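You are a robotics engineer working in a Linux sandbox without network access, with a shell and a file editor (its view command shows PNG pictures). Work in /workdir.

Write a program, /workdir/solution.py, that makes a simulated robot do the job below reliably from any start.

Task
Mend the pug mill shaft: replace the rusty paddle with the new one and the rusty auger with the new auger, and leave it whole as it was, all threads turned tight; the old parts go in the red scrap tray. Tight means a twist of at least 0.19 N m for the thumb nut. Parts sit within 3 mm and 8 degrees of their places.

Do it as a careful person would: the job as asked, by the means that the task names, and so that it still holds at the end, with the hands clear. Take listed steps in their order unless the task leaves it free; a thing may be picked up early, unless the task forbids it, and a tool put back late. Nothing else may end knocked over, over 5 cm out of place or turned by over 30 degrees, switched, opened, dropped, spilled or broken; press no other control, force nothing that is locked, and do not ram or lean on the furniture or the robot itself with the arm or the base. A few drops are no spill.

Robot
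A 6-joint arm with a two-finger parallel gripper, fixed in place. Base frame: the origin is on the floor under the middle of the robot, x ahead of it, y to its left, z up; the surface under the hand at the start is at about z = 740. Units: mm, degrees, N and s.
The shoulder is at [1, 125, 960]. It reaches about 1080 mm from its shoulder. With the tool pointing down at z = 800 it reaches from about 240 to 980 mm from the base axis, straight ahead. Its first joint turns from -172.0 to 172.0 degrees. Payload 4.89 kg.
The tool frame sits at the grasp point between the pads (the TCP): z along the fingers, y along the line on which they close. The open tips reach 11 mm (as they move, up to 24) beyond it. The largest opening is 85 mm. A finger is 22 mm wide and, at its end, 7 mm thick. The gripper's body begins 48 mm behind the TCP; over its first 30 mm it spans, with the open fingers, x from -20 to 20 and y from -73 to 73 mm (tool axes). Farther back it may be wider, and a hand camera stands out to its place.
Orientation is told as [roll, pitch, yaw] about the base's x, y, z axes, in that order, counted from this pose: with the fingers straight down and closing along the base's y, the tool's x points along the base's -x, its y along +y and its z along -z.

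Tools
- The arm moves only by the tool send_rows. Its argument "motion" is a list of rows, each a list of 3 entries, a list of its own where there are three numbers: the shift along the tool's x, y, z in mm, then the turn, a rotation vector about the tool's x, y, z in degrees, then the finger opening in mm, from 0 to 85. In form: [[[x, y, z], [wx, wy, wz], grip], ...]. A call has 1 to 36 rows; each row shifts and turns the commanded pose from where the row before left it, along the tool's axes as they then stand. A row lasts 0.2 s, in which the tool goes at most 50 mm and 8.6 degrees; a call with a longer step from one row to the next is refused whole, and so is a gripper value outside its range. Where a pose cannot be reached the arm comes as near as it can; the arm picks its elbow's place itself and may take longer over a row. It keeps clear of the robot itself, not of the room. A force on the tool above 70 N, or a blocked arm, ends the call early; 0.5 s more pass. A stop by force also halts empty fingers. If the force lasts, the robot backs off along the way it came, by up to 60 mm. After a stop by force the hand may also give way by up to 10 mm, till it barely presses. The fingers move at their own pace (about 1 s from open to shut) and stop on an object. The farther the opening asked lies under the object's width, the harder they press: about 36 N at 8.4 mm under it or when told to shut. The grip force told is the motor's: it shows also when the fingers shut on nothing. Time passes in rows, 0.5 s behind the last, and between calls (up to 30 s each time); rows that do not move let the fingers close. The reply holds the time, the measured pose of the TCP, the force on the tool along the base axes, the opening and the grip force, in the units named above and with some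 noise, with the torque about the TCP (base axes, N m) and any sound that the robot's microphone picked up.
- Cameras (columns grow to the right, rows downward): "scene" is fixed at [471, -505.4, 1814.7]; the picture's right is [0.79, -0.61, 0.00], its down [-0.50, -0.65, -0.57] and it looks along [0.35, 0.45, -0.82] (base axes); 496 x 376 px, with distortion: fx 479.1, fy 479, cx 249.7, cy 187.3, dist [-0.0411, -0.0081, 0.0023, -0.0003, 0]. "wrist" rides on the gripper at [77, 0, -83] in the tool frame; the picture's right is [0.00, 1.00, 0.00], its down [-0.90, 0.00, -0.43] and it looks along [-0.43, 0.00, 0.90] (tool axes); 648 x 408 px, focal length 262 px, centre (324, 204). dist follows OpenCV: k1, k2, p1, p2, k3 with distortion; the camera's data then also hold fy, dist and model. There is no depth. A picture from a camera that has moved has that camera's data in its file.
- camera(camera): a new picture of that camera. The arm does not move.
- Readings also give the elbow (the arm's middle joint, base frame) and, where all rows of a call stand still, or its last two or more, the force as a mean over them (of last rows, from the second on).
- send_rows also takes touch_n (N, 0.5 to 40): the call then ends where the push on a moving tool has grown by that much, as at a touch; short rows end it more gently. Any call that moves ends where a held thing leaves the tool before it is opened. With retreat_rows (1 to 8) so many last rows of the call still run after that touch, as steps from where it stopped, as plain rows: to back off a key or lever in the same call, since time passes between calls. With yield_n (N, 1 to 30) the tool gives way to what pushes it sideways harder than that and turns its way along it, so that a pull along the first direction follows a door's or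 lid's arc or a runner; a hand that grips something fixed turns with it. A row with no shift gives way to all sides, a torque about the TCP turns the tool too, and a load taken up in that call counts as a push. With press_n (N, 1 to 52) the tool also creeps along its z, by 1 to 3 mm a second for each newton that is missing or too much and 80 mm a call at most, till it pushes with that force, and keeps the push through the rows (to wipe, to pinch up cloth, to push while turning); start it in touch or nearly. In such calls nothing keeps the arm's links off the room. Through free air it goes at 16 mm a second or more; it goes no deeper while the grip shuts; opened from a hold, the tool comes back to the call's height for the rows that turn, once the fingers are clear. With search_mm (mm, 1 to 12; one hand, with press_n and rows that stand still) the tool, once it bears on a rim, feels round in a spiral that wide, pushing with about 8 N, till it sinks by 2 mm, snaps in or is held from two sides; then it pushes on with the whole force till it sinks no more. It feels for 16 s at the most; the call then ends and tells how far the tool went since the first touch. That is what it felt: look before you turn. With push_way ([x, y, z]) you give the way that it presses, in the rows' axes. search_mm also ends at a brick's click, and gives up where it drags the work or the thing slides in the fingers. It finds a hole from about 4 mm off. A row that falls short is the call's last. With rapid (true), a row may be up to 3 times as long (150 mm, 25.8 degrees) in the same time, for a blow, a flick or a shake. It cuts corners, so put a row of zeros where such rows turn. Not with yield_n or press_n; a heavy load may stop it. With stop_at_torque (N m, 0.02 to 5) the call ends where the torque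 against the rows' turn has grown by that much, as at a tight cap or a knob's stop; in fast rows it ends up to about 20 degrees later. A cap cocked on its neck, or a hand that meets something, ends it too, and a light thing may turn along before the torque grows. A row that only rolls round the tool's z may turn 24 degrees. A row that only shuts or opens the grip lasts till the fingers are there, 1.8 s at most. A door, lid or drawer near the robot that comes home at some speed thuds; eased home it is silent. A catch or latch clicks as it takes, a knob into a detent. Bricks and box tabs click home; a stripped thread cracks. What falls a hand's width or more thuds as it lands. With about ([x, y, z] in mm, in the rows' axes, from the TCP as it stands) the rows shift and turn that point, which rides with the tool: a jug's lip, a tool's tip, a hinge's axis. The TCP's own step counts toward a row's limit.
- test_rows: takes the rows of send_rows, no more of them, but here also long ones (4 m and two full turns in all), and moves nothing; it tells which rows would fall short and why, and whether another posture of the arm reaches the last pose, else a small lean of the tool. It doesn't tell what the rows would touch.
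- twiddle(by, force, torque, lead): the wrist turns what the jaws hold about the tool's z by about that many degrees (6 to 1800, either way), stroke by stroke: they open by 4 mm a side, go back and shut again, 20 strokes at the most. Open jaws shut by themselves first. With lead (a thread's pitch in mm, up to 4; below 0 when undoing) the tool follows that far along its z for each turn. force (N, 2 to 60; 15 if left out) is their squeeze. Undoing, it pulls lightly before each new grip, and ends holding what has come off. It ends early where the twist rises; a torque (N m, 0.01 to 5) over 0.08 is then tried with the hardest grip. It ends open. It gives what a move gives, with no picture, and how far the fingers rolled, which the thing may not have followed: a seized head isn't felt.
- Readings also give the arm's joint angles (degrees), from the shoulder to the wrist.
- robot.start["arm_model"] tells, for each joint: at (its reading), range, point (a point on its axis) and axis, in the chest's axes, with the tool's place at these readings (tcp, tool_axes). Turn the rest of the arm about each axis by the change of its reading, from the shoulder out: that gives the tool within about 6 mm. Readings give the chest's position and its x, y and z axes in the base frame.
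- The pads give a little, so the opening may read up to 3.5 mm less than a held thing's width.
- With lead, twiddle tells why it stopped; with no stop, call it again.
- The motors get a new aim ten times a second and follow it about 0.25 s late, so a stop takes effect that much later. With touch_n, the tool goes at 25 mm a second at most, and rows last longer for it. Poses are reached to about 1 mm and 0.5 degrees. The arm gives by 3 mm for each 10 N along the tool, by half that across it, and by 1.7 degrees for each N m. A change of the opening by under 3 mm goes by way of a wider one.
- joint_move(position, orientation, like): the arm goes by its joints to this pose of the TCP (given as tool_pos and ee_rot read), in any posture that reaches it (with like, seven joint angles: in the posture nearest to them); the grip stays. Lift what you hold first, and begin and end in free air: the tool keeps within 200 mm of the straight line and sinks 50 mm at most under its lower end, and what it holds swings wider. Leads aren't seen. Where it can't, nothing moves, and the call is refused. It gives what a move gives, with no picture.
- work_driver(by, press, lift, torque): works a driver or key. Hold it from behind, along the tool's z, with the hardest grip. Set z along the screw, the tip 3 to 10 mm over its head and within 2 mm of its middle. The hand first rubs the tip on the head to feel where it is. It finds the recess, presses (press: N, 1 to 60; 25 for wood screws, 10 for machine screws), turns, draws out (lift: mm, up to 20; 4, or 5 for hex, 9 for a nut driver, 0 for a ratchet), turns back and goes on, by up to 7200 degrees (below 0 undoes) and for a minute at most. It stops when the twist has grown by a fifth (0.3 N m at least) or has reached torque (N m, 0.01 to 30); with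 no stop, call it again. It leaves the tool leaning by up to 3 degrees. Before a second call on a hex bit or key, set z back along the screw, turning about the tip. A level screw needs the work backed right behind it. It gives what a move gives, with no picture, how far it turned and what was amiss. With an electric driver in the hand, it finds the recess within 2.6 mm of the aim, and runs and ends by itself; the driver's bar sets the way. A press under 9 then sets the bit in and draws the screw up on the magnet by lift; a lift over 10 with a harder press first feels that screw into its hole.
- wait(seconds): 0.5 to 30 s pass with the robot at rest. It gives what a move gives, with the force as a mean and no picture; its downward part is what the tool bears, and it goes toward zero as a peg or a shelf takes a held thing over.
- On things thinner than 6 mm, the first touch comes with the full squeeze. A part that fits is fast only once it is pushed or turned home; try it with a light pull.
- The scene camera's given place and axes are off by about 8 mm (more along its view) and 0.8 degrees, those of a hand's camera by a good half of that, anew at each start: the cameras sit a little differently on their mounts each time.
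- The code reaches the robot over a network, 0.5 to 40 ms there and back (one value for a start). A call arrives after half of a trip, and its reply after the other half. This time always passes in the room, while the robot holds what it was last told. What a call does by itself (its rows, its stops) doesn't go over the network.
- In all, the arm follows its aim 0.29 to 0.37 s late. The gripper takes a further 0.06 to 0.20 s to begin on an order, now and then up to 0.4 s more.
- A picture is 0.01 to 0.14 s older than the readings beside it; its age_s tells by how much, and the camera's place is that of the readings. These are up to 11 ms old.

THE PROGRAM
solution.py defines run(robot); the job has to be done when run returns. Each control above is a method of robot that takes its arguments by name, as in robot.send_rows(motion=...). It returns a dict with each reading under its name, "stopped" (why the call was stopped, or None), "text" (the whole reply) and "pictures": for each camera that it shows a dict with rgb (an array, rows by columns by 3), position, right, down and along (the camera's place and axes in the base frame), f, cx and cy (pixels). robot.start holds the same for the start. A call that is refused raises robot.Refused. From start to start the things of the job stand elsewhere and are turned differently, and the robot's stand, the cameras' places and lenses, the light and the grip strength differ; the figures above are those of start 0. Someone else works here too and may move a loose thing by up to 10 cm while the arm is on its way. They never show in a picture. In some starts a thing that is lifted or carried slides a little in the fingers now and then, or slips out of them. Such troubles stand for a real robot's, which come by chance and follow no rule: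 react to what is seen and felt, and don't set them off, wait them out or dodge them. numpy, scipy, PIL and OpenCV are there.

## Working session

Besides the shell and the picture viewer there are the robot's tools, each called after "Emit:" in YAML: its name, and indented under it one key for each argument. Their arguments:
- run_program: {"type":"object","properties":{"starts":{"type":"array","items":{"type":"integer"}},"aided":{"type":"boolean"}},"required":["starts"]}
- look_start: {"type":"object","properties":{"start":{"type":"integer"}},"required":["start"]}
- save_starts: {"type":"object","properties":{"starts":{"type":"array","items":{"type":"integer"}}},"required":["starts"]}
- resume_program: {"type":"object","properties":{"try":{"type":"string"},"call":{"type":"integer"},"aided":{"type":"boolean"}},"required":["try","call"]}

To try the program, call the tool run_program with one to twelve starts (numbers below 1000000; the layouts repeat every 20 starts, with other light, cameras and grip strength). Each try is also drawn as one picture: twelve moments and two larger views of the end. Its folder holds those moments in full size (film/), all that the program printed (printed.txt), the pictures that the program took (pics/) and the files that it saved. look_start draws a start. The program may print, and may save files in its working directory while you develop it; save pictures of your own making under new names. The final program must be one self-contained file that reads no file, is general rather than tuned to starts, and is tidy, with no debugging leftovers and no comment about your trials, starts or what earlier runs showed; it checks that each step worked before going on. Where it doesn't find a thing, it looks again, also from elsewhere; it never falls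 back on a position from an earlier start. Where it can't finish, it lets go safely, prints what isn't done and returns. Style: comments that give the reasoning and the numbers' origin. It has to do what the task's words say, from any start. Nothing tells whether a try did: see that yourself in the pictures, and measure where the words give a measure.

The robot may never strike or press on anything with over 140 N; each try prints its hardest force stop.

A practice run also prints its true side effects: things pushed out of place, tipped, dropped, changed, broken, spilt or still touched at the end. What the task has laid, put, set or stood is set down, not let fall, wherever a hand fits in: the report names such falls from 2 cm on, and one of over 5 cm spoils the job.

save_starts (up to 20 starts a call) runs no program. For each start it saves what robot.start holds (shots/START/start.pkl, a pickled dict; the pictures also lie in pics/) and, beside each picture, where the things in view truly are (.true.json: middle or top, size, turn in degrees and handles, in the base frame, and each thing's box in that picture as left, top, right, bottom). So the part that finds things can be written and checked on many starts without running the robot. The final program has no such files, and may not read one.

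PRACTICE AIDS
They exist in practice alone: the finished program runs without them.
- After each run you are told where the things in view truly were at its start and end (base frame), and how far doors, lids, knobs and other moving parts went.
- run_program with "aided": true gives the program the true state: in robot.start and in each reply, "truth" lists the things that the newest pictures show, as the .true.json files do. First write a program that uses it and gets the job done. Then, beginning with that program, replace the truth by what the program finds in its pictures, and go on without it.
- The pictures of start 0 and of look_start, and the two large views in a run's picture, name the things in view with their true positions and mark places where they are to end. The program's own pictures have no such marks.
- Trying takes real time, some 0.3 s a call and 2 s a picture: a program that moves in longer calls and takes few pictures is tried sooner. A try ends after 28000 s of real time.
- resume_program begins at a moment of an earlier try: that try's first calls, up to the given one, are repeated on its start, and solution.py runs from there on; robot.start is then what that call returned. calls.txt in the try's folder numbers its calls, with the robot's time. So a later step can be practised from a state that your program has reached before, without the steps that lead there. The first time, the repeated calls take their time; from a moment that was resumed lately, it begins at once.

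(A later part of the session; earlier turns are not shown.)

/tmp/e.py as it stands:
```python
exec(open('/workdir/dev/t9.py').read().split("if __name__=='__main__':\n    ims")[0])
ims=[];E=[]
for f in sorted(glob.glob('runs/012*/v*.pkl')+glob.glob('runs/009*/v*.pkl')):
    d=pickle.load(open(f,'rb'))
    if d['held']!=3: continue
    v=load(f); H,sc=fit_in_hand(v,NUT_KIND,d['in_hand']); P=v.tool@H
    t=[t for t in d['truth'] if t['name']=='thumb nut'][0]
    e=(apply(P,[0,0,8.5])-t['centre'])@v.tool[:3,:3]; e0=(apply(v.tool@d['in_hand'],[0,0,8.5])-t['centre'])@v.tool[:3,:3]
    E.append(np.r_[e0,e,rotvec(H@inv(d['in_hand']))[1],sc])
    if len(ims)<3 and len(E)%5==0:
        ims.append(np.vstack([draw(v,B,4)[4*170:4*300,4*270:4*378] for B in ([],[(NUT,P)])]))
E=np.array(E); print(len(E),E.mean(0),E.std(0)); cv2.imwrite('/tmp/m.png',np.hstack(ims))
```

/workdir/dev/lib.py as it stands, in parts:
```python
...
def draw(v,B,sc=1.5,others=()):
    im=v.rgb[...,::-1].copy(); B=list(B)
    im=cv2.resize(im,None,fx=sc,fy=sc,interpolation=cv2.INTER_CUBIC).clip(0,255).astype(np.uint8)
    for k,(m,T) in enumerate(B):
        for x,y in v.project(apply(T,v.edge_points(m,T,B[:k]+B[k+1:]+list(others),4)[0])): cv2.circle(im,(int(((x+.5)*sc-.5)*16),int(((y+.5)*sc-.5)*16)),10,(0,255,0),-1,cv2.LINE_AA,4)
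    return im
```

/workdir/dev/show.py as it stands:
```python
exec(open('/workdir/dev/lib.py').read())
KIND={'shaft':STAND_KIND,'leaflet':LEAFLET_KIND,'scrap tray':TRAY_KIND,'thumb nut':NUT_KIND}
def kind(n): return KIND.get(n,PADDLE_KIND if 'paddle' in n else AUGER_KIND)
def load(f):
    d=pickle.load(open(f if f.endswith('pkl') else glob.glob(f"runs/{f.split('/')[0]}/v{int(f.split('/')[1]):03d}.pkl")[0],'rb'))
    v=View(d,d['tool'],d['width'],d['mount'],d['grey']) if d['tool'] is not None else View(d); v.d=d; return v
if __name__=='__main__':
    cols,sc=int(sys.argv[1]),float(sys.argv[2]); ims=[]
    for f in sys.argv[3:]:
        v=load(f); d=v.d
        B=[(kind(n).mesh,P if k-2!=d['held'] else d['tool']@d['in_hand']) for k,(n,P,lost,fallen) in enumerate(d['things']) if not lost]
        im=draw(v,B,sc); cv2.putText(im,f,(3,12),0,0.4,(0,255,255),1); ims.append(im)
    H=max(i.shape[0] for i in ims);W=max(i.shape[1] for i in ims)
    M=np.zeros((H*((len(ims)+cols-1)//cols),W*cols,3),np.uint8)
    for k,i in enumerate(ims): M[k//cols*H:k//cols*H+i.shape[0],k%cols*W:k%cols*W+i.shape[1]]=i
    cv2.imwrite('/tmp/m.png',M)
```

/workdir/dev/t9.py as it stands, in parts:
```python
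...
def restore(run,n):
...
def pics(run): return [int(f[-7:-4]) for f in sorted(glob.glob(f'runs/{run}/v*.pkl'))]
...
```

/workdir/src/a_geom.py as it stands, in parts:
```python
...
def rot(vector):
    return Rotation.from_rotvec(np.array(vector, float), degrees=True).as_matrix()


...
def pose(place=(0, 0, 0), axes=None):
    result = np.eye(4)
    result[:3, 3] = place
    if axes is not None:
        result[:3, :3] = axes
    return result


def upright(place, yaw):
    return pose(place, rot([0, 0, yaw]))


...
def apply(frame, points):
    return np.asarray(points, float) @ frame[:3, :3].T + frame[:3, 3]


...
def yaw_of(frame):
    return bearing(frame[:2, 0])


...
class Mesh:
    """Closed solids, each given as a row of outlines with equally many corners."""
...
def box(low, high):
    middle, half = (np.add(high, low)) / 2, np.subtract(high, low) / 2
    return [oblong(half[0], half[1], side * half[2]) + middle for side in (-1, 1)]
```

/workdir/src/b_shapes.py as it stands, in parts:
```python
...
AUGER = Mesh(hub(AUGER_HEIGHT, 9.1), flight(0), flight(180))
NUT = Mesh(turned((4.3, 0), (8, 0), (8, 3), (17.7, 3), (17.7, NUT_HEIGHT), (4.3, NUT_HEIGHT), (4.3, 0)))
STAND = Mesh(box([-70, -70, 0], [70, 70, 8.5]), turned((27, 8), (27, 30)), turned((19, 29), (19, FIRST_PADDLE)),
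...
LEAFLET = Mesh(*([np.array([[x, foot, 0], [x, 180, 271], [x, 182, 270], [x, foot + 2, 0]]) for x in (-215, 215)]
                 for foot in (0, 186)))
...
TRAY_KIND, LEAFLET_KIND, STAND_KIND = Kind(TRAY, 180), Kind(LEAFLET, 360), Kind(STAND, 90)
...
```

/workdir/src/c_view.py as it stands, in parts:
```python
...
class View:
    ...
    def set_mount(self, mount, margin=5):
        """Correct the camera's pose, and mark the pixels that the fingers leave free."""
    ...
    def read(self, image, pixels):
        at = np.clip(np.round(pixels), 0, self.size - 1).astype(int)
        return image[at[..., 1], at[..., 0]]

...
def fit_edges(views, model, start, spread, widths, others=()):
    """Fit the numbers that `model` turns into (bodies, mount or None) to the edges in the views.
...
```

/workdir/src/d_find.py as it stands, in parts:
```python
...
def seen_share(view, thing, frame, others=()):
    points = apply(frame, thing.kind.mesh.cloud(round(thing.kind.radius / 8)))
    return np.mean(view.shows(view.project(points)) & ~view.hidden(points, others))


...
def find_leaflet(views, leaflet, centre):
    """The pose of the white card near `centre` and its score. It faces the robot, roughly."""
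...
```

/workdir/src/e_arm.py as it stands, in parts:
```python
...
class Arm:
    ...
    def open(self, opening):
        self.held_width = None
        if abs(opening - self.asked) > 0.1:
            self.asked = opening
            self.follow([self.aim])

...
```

View /tmp/m.png

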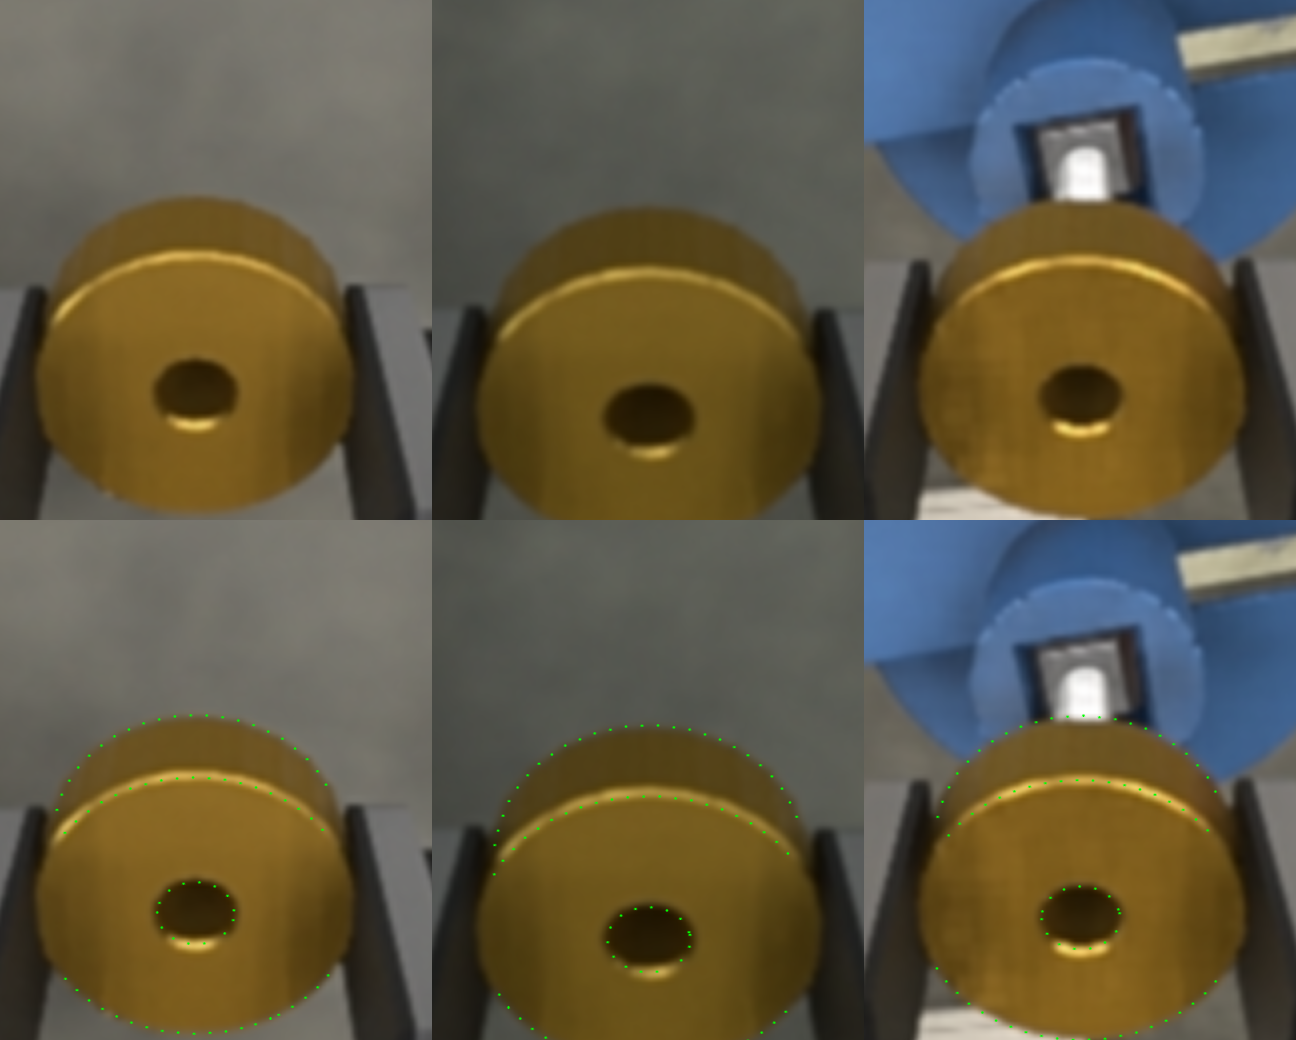

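```bash
cd /workdir; sed -i 's/(17.7, 3), (17.7, NUT_HEIGHT), (4.3, NUT_HEIGHT), (4.3, 0)/(17.5, 3), (17.5, NUT_HEIGHT), (4.6, NUT_HEIGHT), (4.6, 0)/; s/turned((4.3, 0)/turned((4.6, 0)/' src/b_shapes.py; python /tmp/e.py
cat > /tmp/f.py <<'EOF'
exec(open('/workdir/dev/t9.py').read().split("if __name__=='__main__':\n    ims")[0])
ims=[]
for run,m,yaw in (('012_start9',[579,-1006,873],-129),('012_start14',[635,1074,873],-5)):
    P=pics(run); V=[load(f'{run}/{n}') for n in P[:5]]
    print({t['name'] for t in V[0].d['truth']})
    j,v=restore(run,P[min(5,len(P)-1)])
    if run.endswith('14'): j.mount=pose([-3.6,3.9,.2],rot([-.4,-.2,.3]))
    for w in V: w.set_mount(j.mount)
    F,sc=find_leaflet(V,j.leaflet,j.stand.pose[:3,3]); print(apply(F,LEAFLET_KIND.middle),yaw_of(F),sc)
    T=upright([*m[:2],740],yaw)@pose([0,-94,0])
    ims.append(np.hstack([draw(w,[(LEAFLET,T)],.75) for w in (V[0],V[1],V[3])]))
cv2.imwrite('/tmp/m.png',np.vstack(ims))
EOF
python /tmp/f.py
```

```text
38 [-0.21  0.06 -0.36 -0.37 -0.08 -0.61 -0.1   0.89] [0.68 0.41 0.72 0.52 0.41 0.49 0.4  0.02]
{'rusty paddle', 'paddle', 'red scrap tray', 'auger', 'rusty auger', 'thumb nut'}
[  566.9  -1018.42   875.89] -129.33789645055663 0.4252787955609354
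{'rusty paddle', 'paddle', 'red scrap tray', 'auger', 'rusty auger', 'thumb nut'}
[ 649.82 1071.29  874.26] -6.574846879397439 0.5000301123367007
```

View /tmp/m.png

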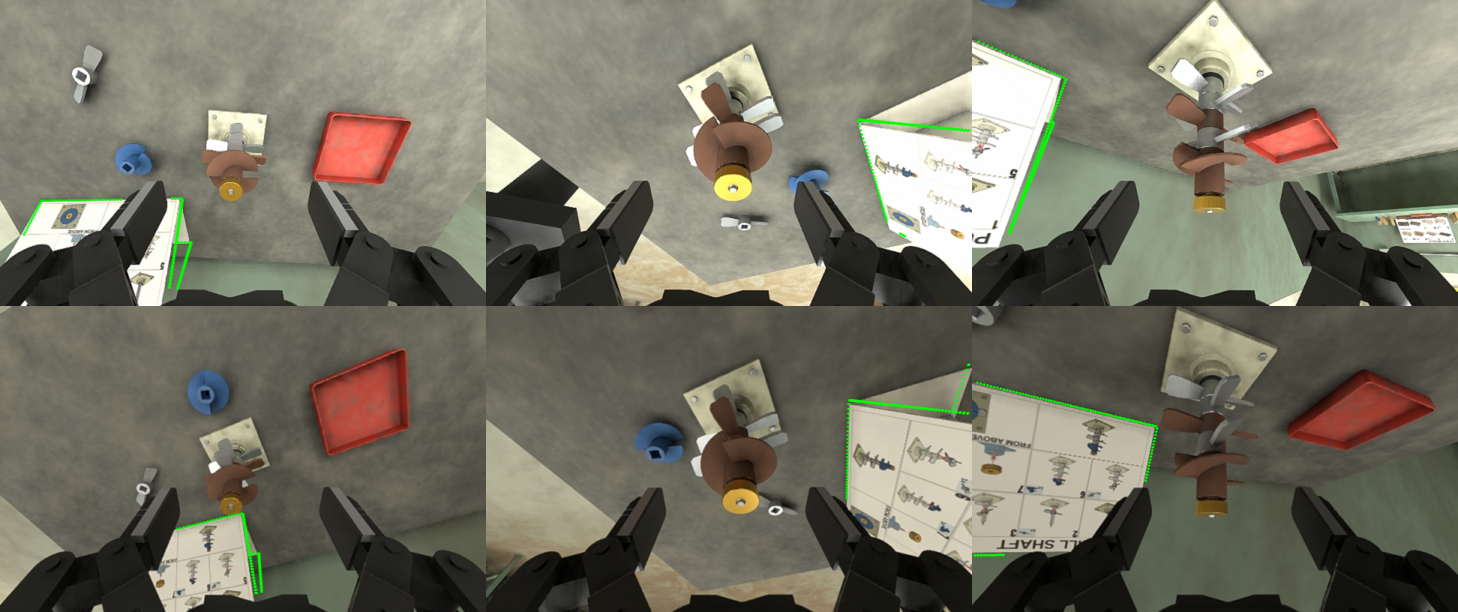

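```bash
cd /workdir; sed -i 's/(17.5, 3), (17.5, NUT_HEIGHT)/(17.5, 3), (17.5, NUT_HEIGHT)/' src/b_shapes.py
cat > /tmp/f.py <<'EOF'
exec(open('/workdir/dev/t9.py').read().split("if __name__=='__main__':\n    ims")[0])
def mk(w,ty,tz,by):
    return Mesh([np.array([[x,0,0],[x,ty,tz],[x,ty+1.5,tz-1],[x,2,0]]) for x in (-w,w)], box([-w,2,0],[w,by,1.5]))
D=[]
for run in ('012_start9','012_start11','012_start16','012_start19','012_start13'):
    P=pics(run); V=[load(f'{run}/{n}') for n in P]; j,v=restore(run,P[5])
    for w in V: w.set_mount(j.mount)
    F,sc=find_leaflet(V[:5],j.leaflet,j.stand.pose[:3,3])
    V=[w for w in V if w.d['held'] is None and seen_share(w,j.leaflet,F)>.15][:8]
    D.append([V,F])
def ev(p,keep=False):
    M=mk(*p); S=[]
    for d in D:
        n,s=fit_edges(d[0],lambda n:([(M,d[1]@upright([n[0],n[1],0],n[2]))],None),np.zeros(3),(30,30,10),(8,5,3,2,1.5)); S.append(s)
        if keep: d[1]=d[1]@upright([n[0],n[1],0],n[2])
    return np.mean(S)
p=np.array([210,200,262,190.]); best=ev(p,True)
for step in (10,5,2.5):
  for rep in range(2):
    for k in range(4):
        for sg in (1,-1):
            while True:
                q=p.copy(); q[k]+=sg*step; s=ev(q)
                if s>best: best,p=s,q; ev(p,True)
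                else: break
  print(p,best,flush=True)
print(apply(D[0][1],[0,p[1]/2,p[2]/2]),yaw_of(D[0][1]))
cv2.imwrite('/tmp/m.png',np.vstack([np.hstack([draw(w,[(mk(*p),d[1])],.6) for w in d[0][:4]]) for d in D[:3]]))
EOF
time python /tmp/f.py
```

```text
[210. 140. 252. 190.] 0.7137409432534227
[210. 140. 257. 190.] 0.7162462815743729
[212.5 147.5 259.5 192.5] 0.7632660597691553
[ 559.99 -994.15  870.17] -128.22255169340485
real	0m50.469s
user	0m49.709s
sys	0m0.294s
```

View /tmp/m.png

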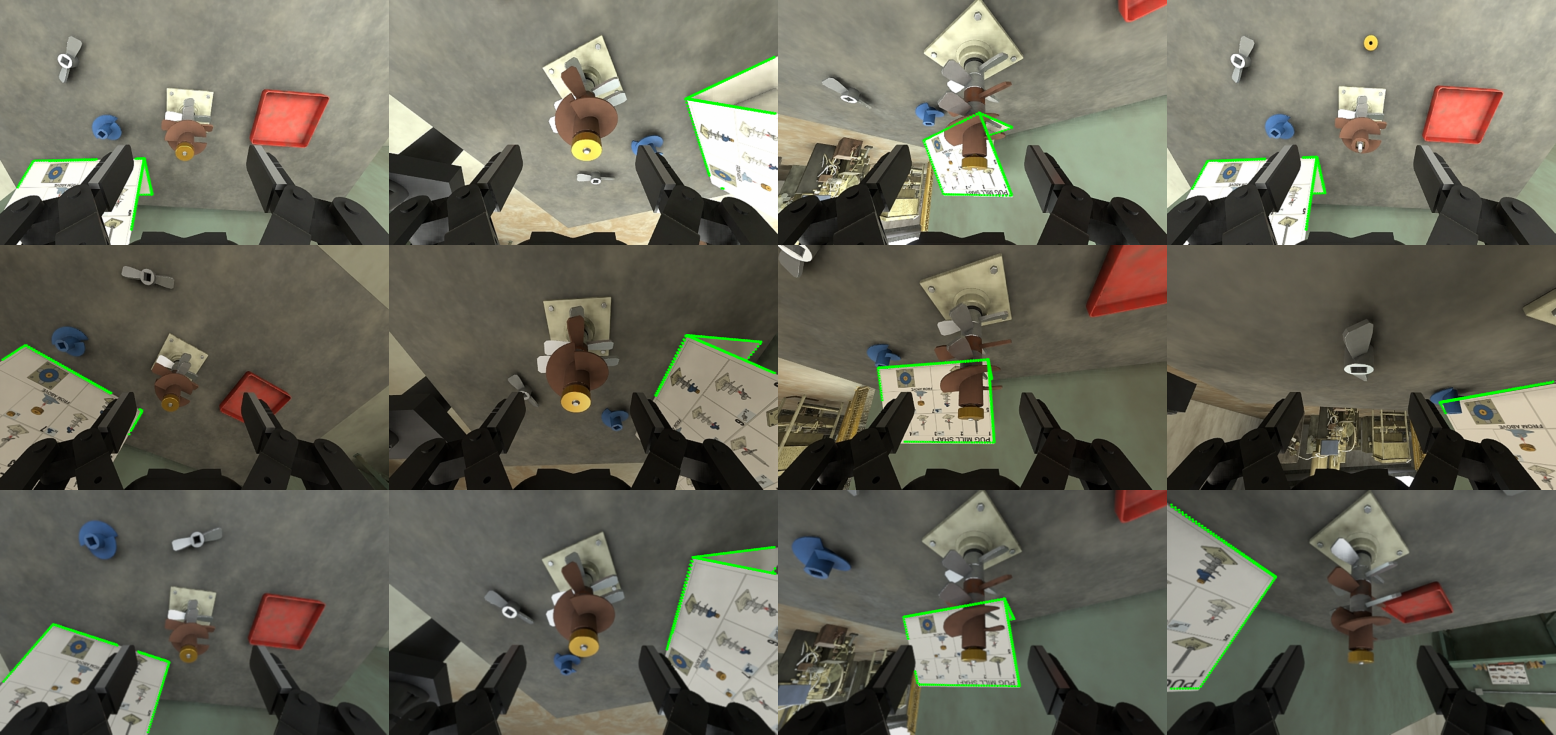

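```bash
cd /workdir; grep -ho "\['[a-z][^]]*\]" runs/012*/log.txt runs/009*/log.txt | sed 's/[0-9.-]\+/N/g' | sort | uniq -c | sort -rn | cut -c1-220 | head; for r in 012_start8 012_start10 012_start11 012_start13 012_start16 012_start19; do echo $r; grep -B5 -A8 '\] nip_up' runs/$r/log.txt | grep '#.*rows' | sed -e 's/.*rows/rows/' -e 's/\] \[.*M / M /' -e 's/\[[0-9.-]*, [0-9.-]*, \([0-9.]*\) M/z\1 M/' | cut -c1-130 | grep -v touch_n | head -7; done
```

```text
     17 ['stopped in row N: the torque grew by the amount asked; the commanded pose is now the measured one']
     13 ['the tool went since the first touch: [N, N, N]
      4 ['stopped in row N: the held thing left the tool; the commanded pose is now the measured one']
      3 ['heard: thud', 'stopped in row N: the held thing left the tool; the commanded pose is now the measured one']
012_start8
rows14 {'stop_at_torque': 0.14} z974.9 M [-0.02, 0.03, 0.04] w 34.8 44.2 q6 164.2  
rows1  z974.6 M [0.0, 0.02, 0.0] w 46.7 0.1 q6 164.2  
rows14  z973.2 M [0.0, 0.01, 0.02] w 46.1 0.0 q6 -164.1  
rows1  z973.7 M [-0.03, 0.01, -0.01] w 35.0 44.7 q6 -164.1  
rows14 {'stop_at_torque': 0.14} z973.0 M [0.03, -0.1, -0.3] w 35.0 44.9 q6 19.6 stopped in row 10: the torque grew by the amount a
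rows1  z973.0 M [0.05, -0.23, 0.31] w 35.0 44.7 q6 21.2  
rows1  z973.0 M [-0.04, -0.03, 0.32] w 35.0 44.5 q6 24.1  
012_start10
rows14 {'stop_at_torque': 0.14} z973.6 M [-0.01, 0.01, 0.04] w 35.3 41.9 q6 164.0  
rows1  z973.5 M [0.02, -0.01, 0.01] w 45.9 0.1 q6 164.1  
rows14  z974.0 M [-0.02, 0.01, 0.01] w 45.9 0.0 q6 -164.2  
rows1  z974.3 M [-0.01, 0.1, -0.03] w 35.6 42.1 q6 -164.1  
rows14 {'stop_at_torque': 0.14} z973.5 M [-0.05, -0.06, -0.27] w 34.9 41.5 q6 25.7 stopped in row 10: the torque grew by the amoun
rows1  z973.5 M [0.02, 0.02, 0.27] w 34.9 41.9 q6 26.4  
rows1  z973.5 M [-0.02, 0.0, 0.34] w 34.9 41.9 q6 29.6  
012_start11
rows14 {'stop_at_torque': 0.14} z973.8 M [-0.07, 0.19, 0.01] w 34.7 40.5 q6 164.4  
rows1  z973.9 M [0.01, -0.04, 0.03] w 46.3 0.2 q6 164.4  
rows14  z974.1 M [0.01, -0.01, 0.01] w 46.3 0.0 q6 -164.1  
rows1  z974.3 M [0.01, 0.0, 0.03] w 34.9 40.7 q6 -164.1  
rows14 {'stop_at_torque': 0.14} z973.4 M [-0.02, 0.05, 0.0] w 36.0 40.3 q6 13.6 stopped in row 10: the torque grew by the amount a
rows1  z973.4 M [0.02, -0.07, 0.05] w 36.0 40.4 q6 14.9  
rows1  z973.4 M [-0.04, 0.02, 0.24] w 36.0 40.6 q6 17.8  
012_start13
rows14 {'stop_at_torque': 0.14} z975.1 M [0.02, -0.07, 0.03] w 35.5 35.4 q6 164.6  
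rows1  z975.3 M [0.0, 0.02, -0.04] w 46.2 0.1 q6 164.1  
rows14  z974.7 M [-0.01, -0.02, 0.01] w 46.2 0.1 q6 -164.6  
rows1  z974.7 M [-0.02, 0.0, 0.02] w 35.5 35.9 q6 -164.6  
rows14 {'stop_at_torque': 0.14} z974.2 M [0.02, -0.11, -0.28] w 34.9 35.8 q6 24.5 stopped in row 10: the torque grew by the amount
rows1  z974.2 M [0.05, 0.04, 0.33] w 34.9 35.5 q6 25.9  
rows1  z974.2 M [0.03, 0.03, 0.4] w 34.9 35.9 q6 28.8  
012_start16
rows14 {'stop_at_torque': 0.14} z975.7 M [-0.02, -0.02, 0.04] w 35.4 42.1 q6 164.2  
rows1  z975.6 M [0.04, -0.03, -0.03] w 46.1 0.1 q6 164.2  
rows14  z975.2 M [-0.01, 0.02, -0.03] w 46.1 0.1 q6 -164.2  
rows1  z975.5 M [0.05, 0.01, 0.0] w 35.4 42.2 q6 -164.3  
rows14 {'stop_at_torque': 0.14} z974.7 M [-0.07, -0.01, -0.22] w 34.7 41.8 q6 26.9 stopped in row 10: the torque grew by the amoun
rows1  z974.7 M [0.02, -0.02, 0.32] w 34.7 42.0 q6 25.2  
rows1  z974.7 M [0.1, -0.01, 0.3] w 34.7 42.5 q6 28.0  
012_start19
rows14 {'stop_at_torque': 0.14} z975.2 M [0.02, 0.03, 0.02] w 35.5 43.8 q6 164.4  
rows1  z975.2 M [-0.02, 0.01, 0.0] w 45.8 0.0 q6 164.4  
rows14  z974.8 M [-0.05, 0.01, 0.01] w 45.8 0.0 q6 -164.4  
rows1  z975.2 M [-0.05, 0.03, 0.02] w 35.4 44.1 q6 -164.3  
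rows14 {'stop_at_torque': 0.14} z974.5 M [-0.01, -0.03, -0.25] w 34.6 44.3 q6 24.3 stopped in row 10: the torque grew by the amoun
rows1  z974.5 M [0.02, 0.0, 0.26] w 34.6 44.2 q6 26.0  
rows1  z974.5 M [-0.03, 0.02, 0.3] w 34.6 43.8 q6 29.1  
```

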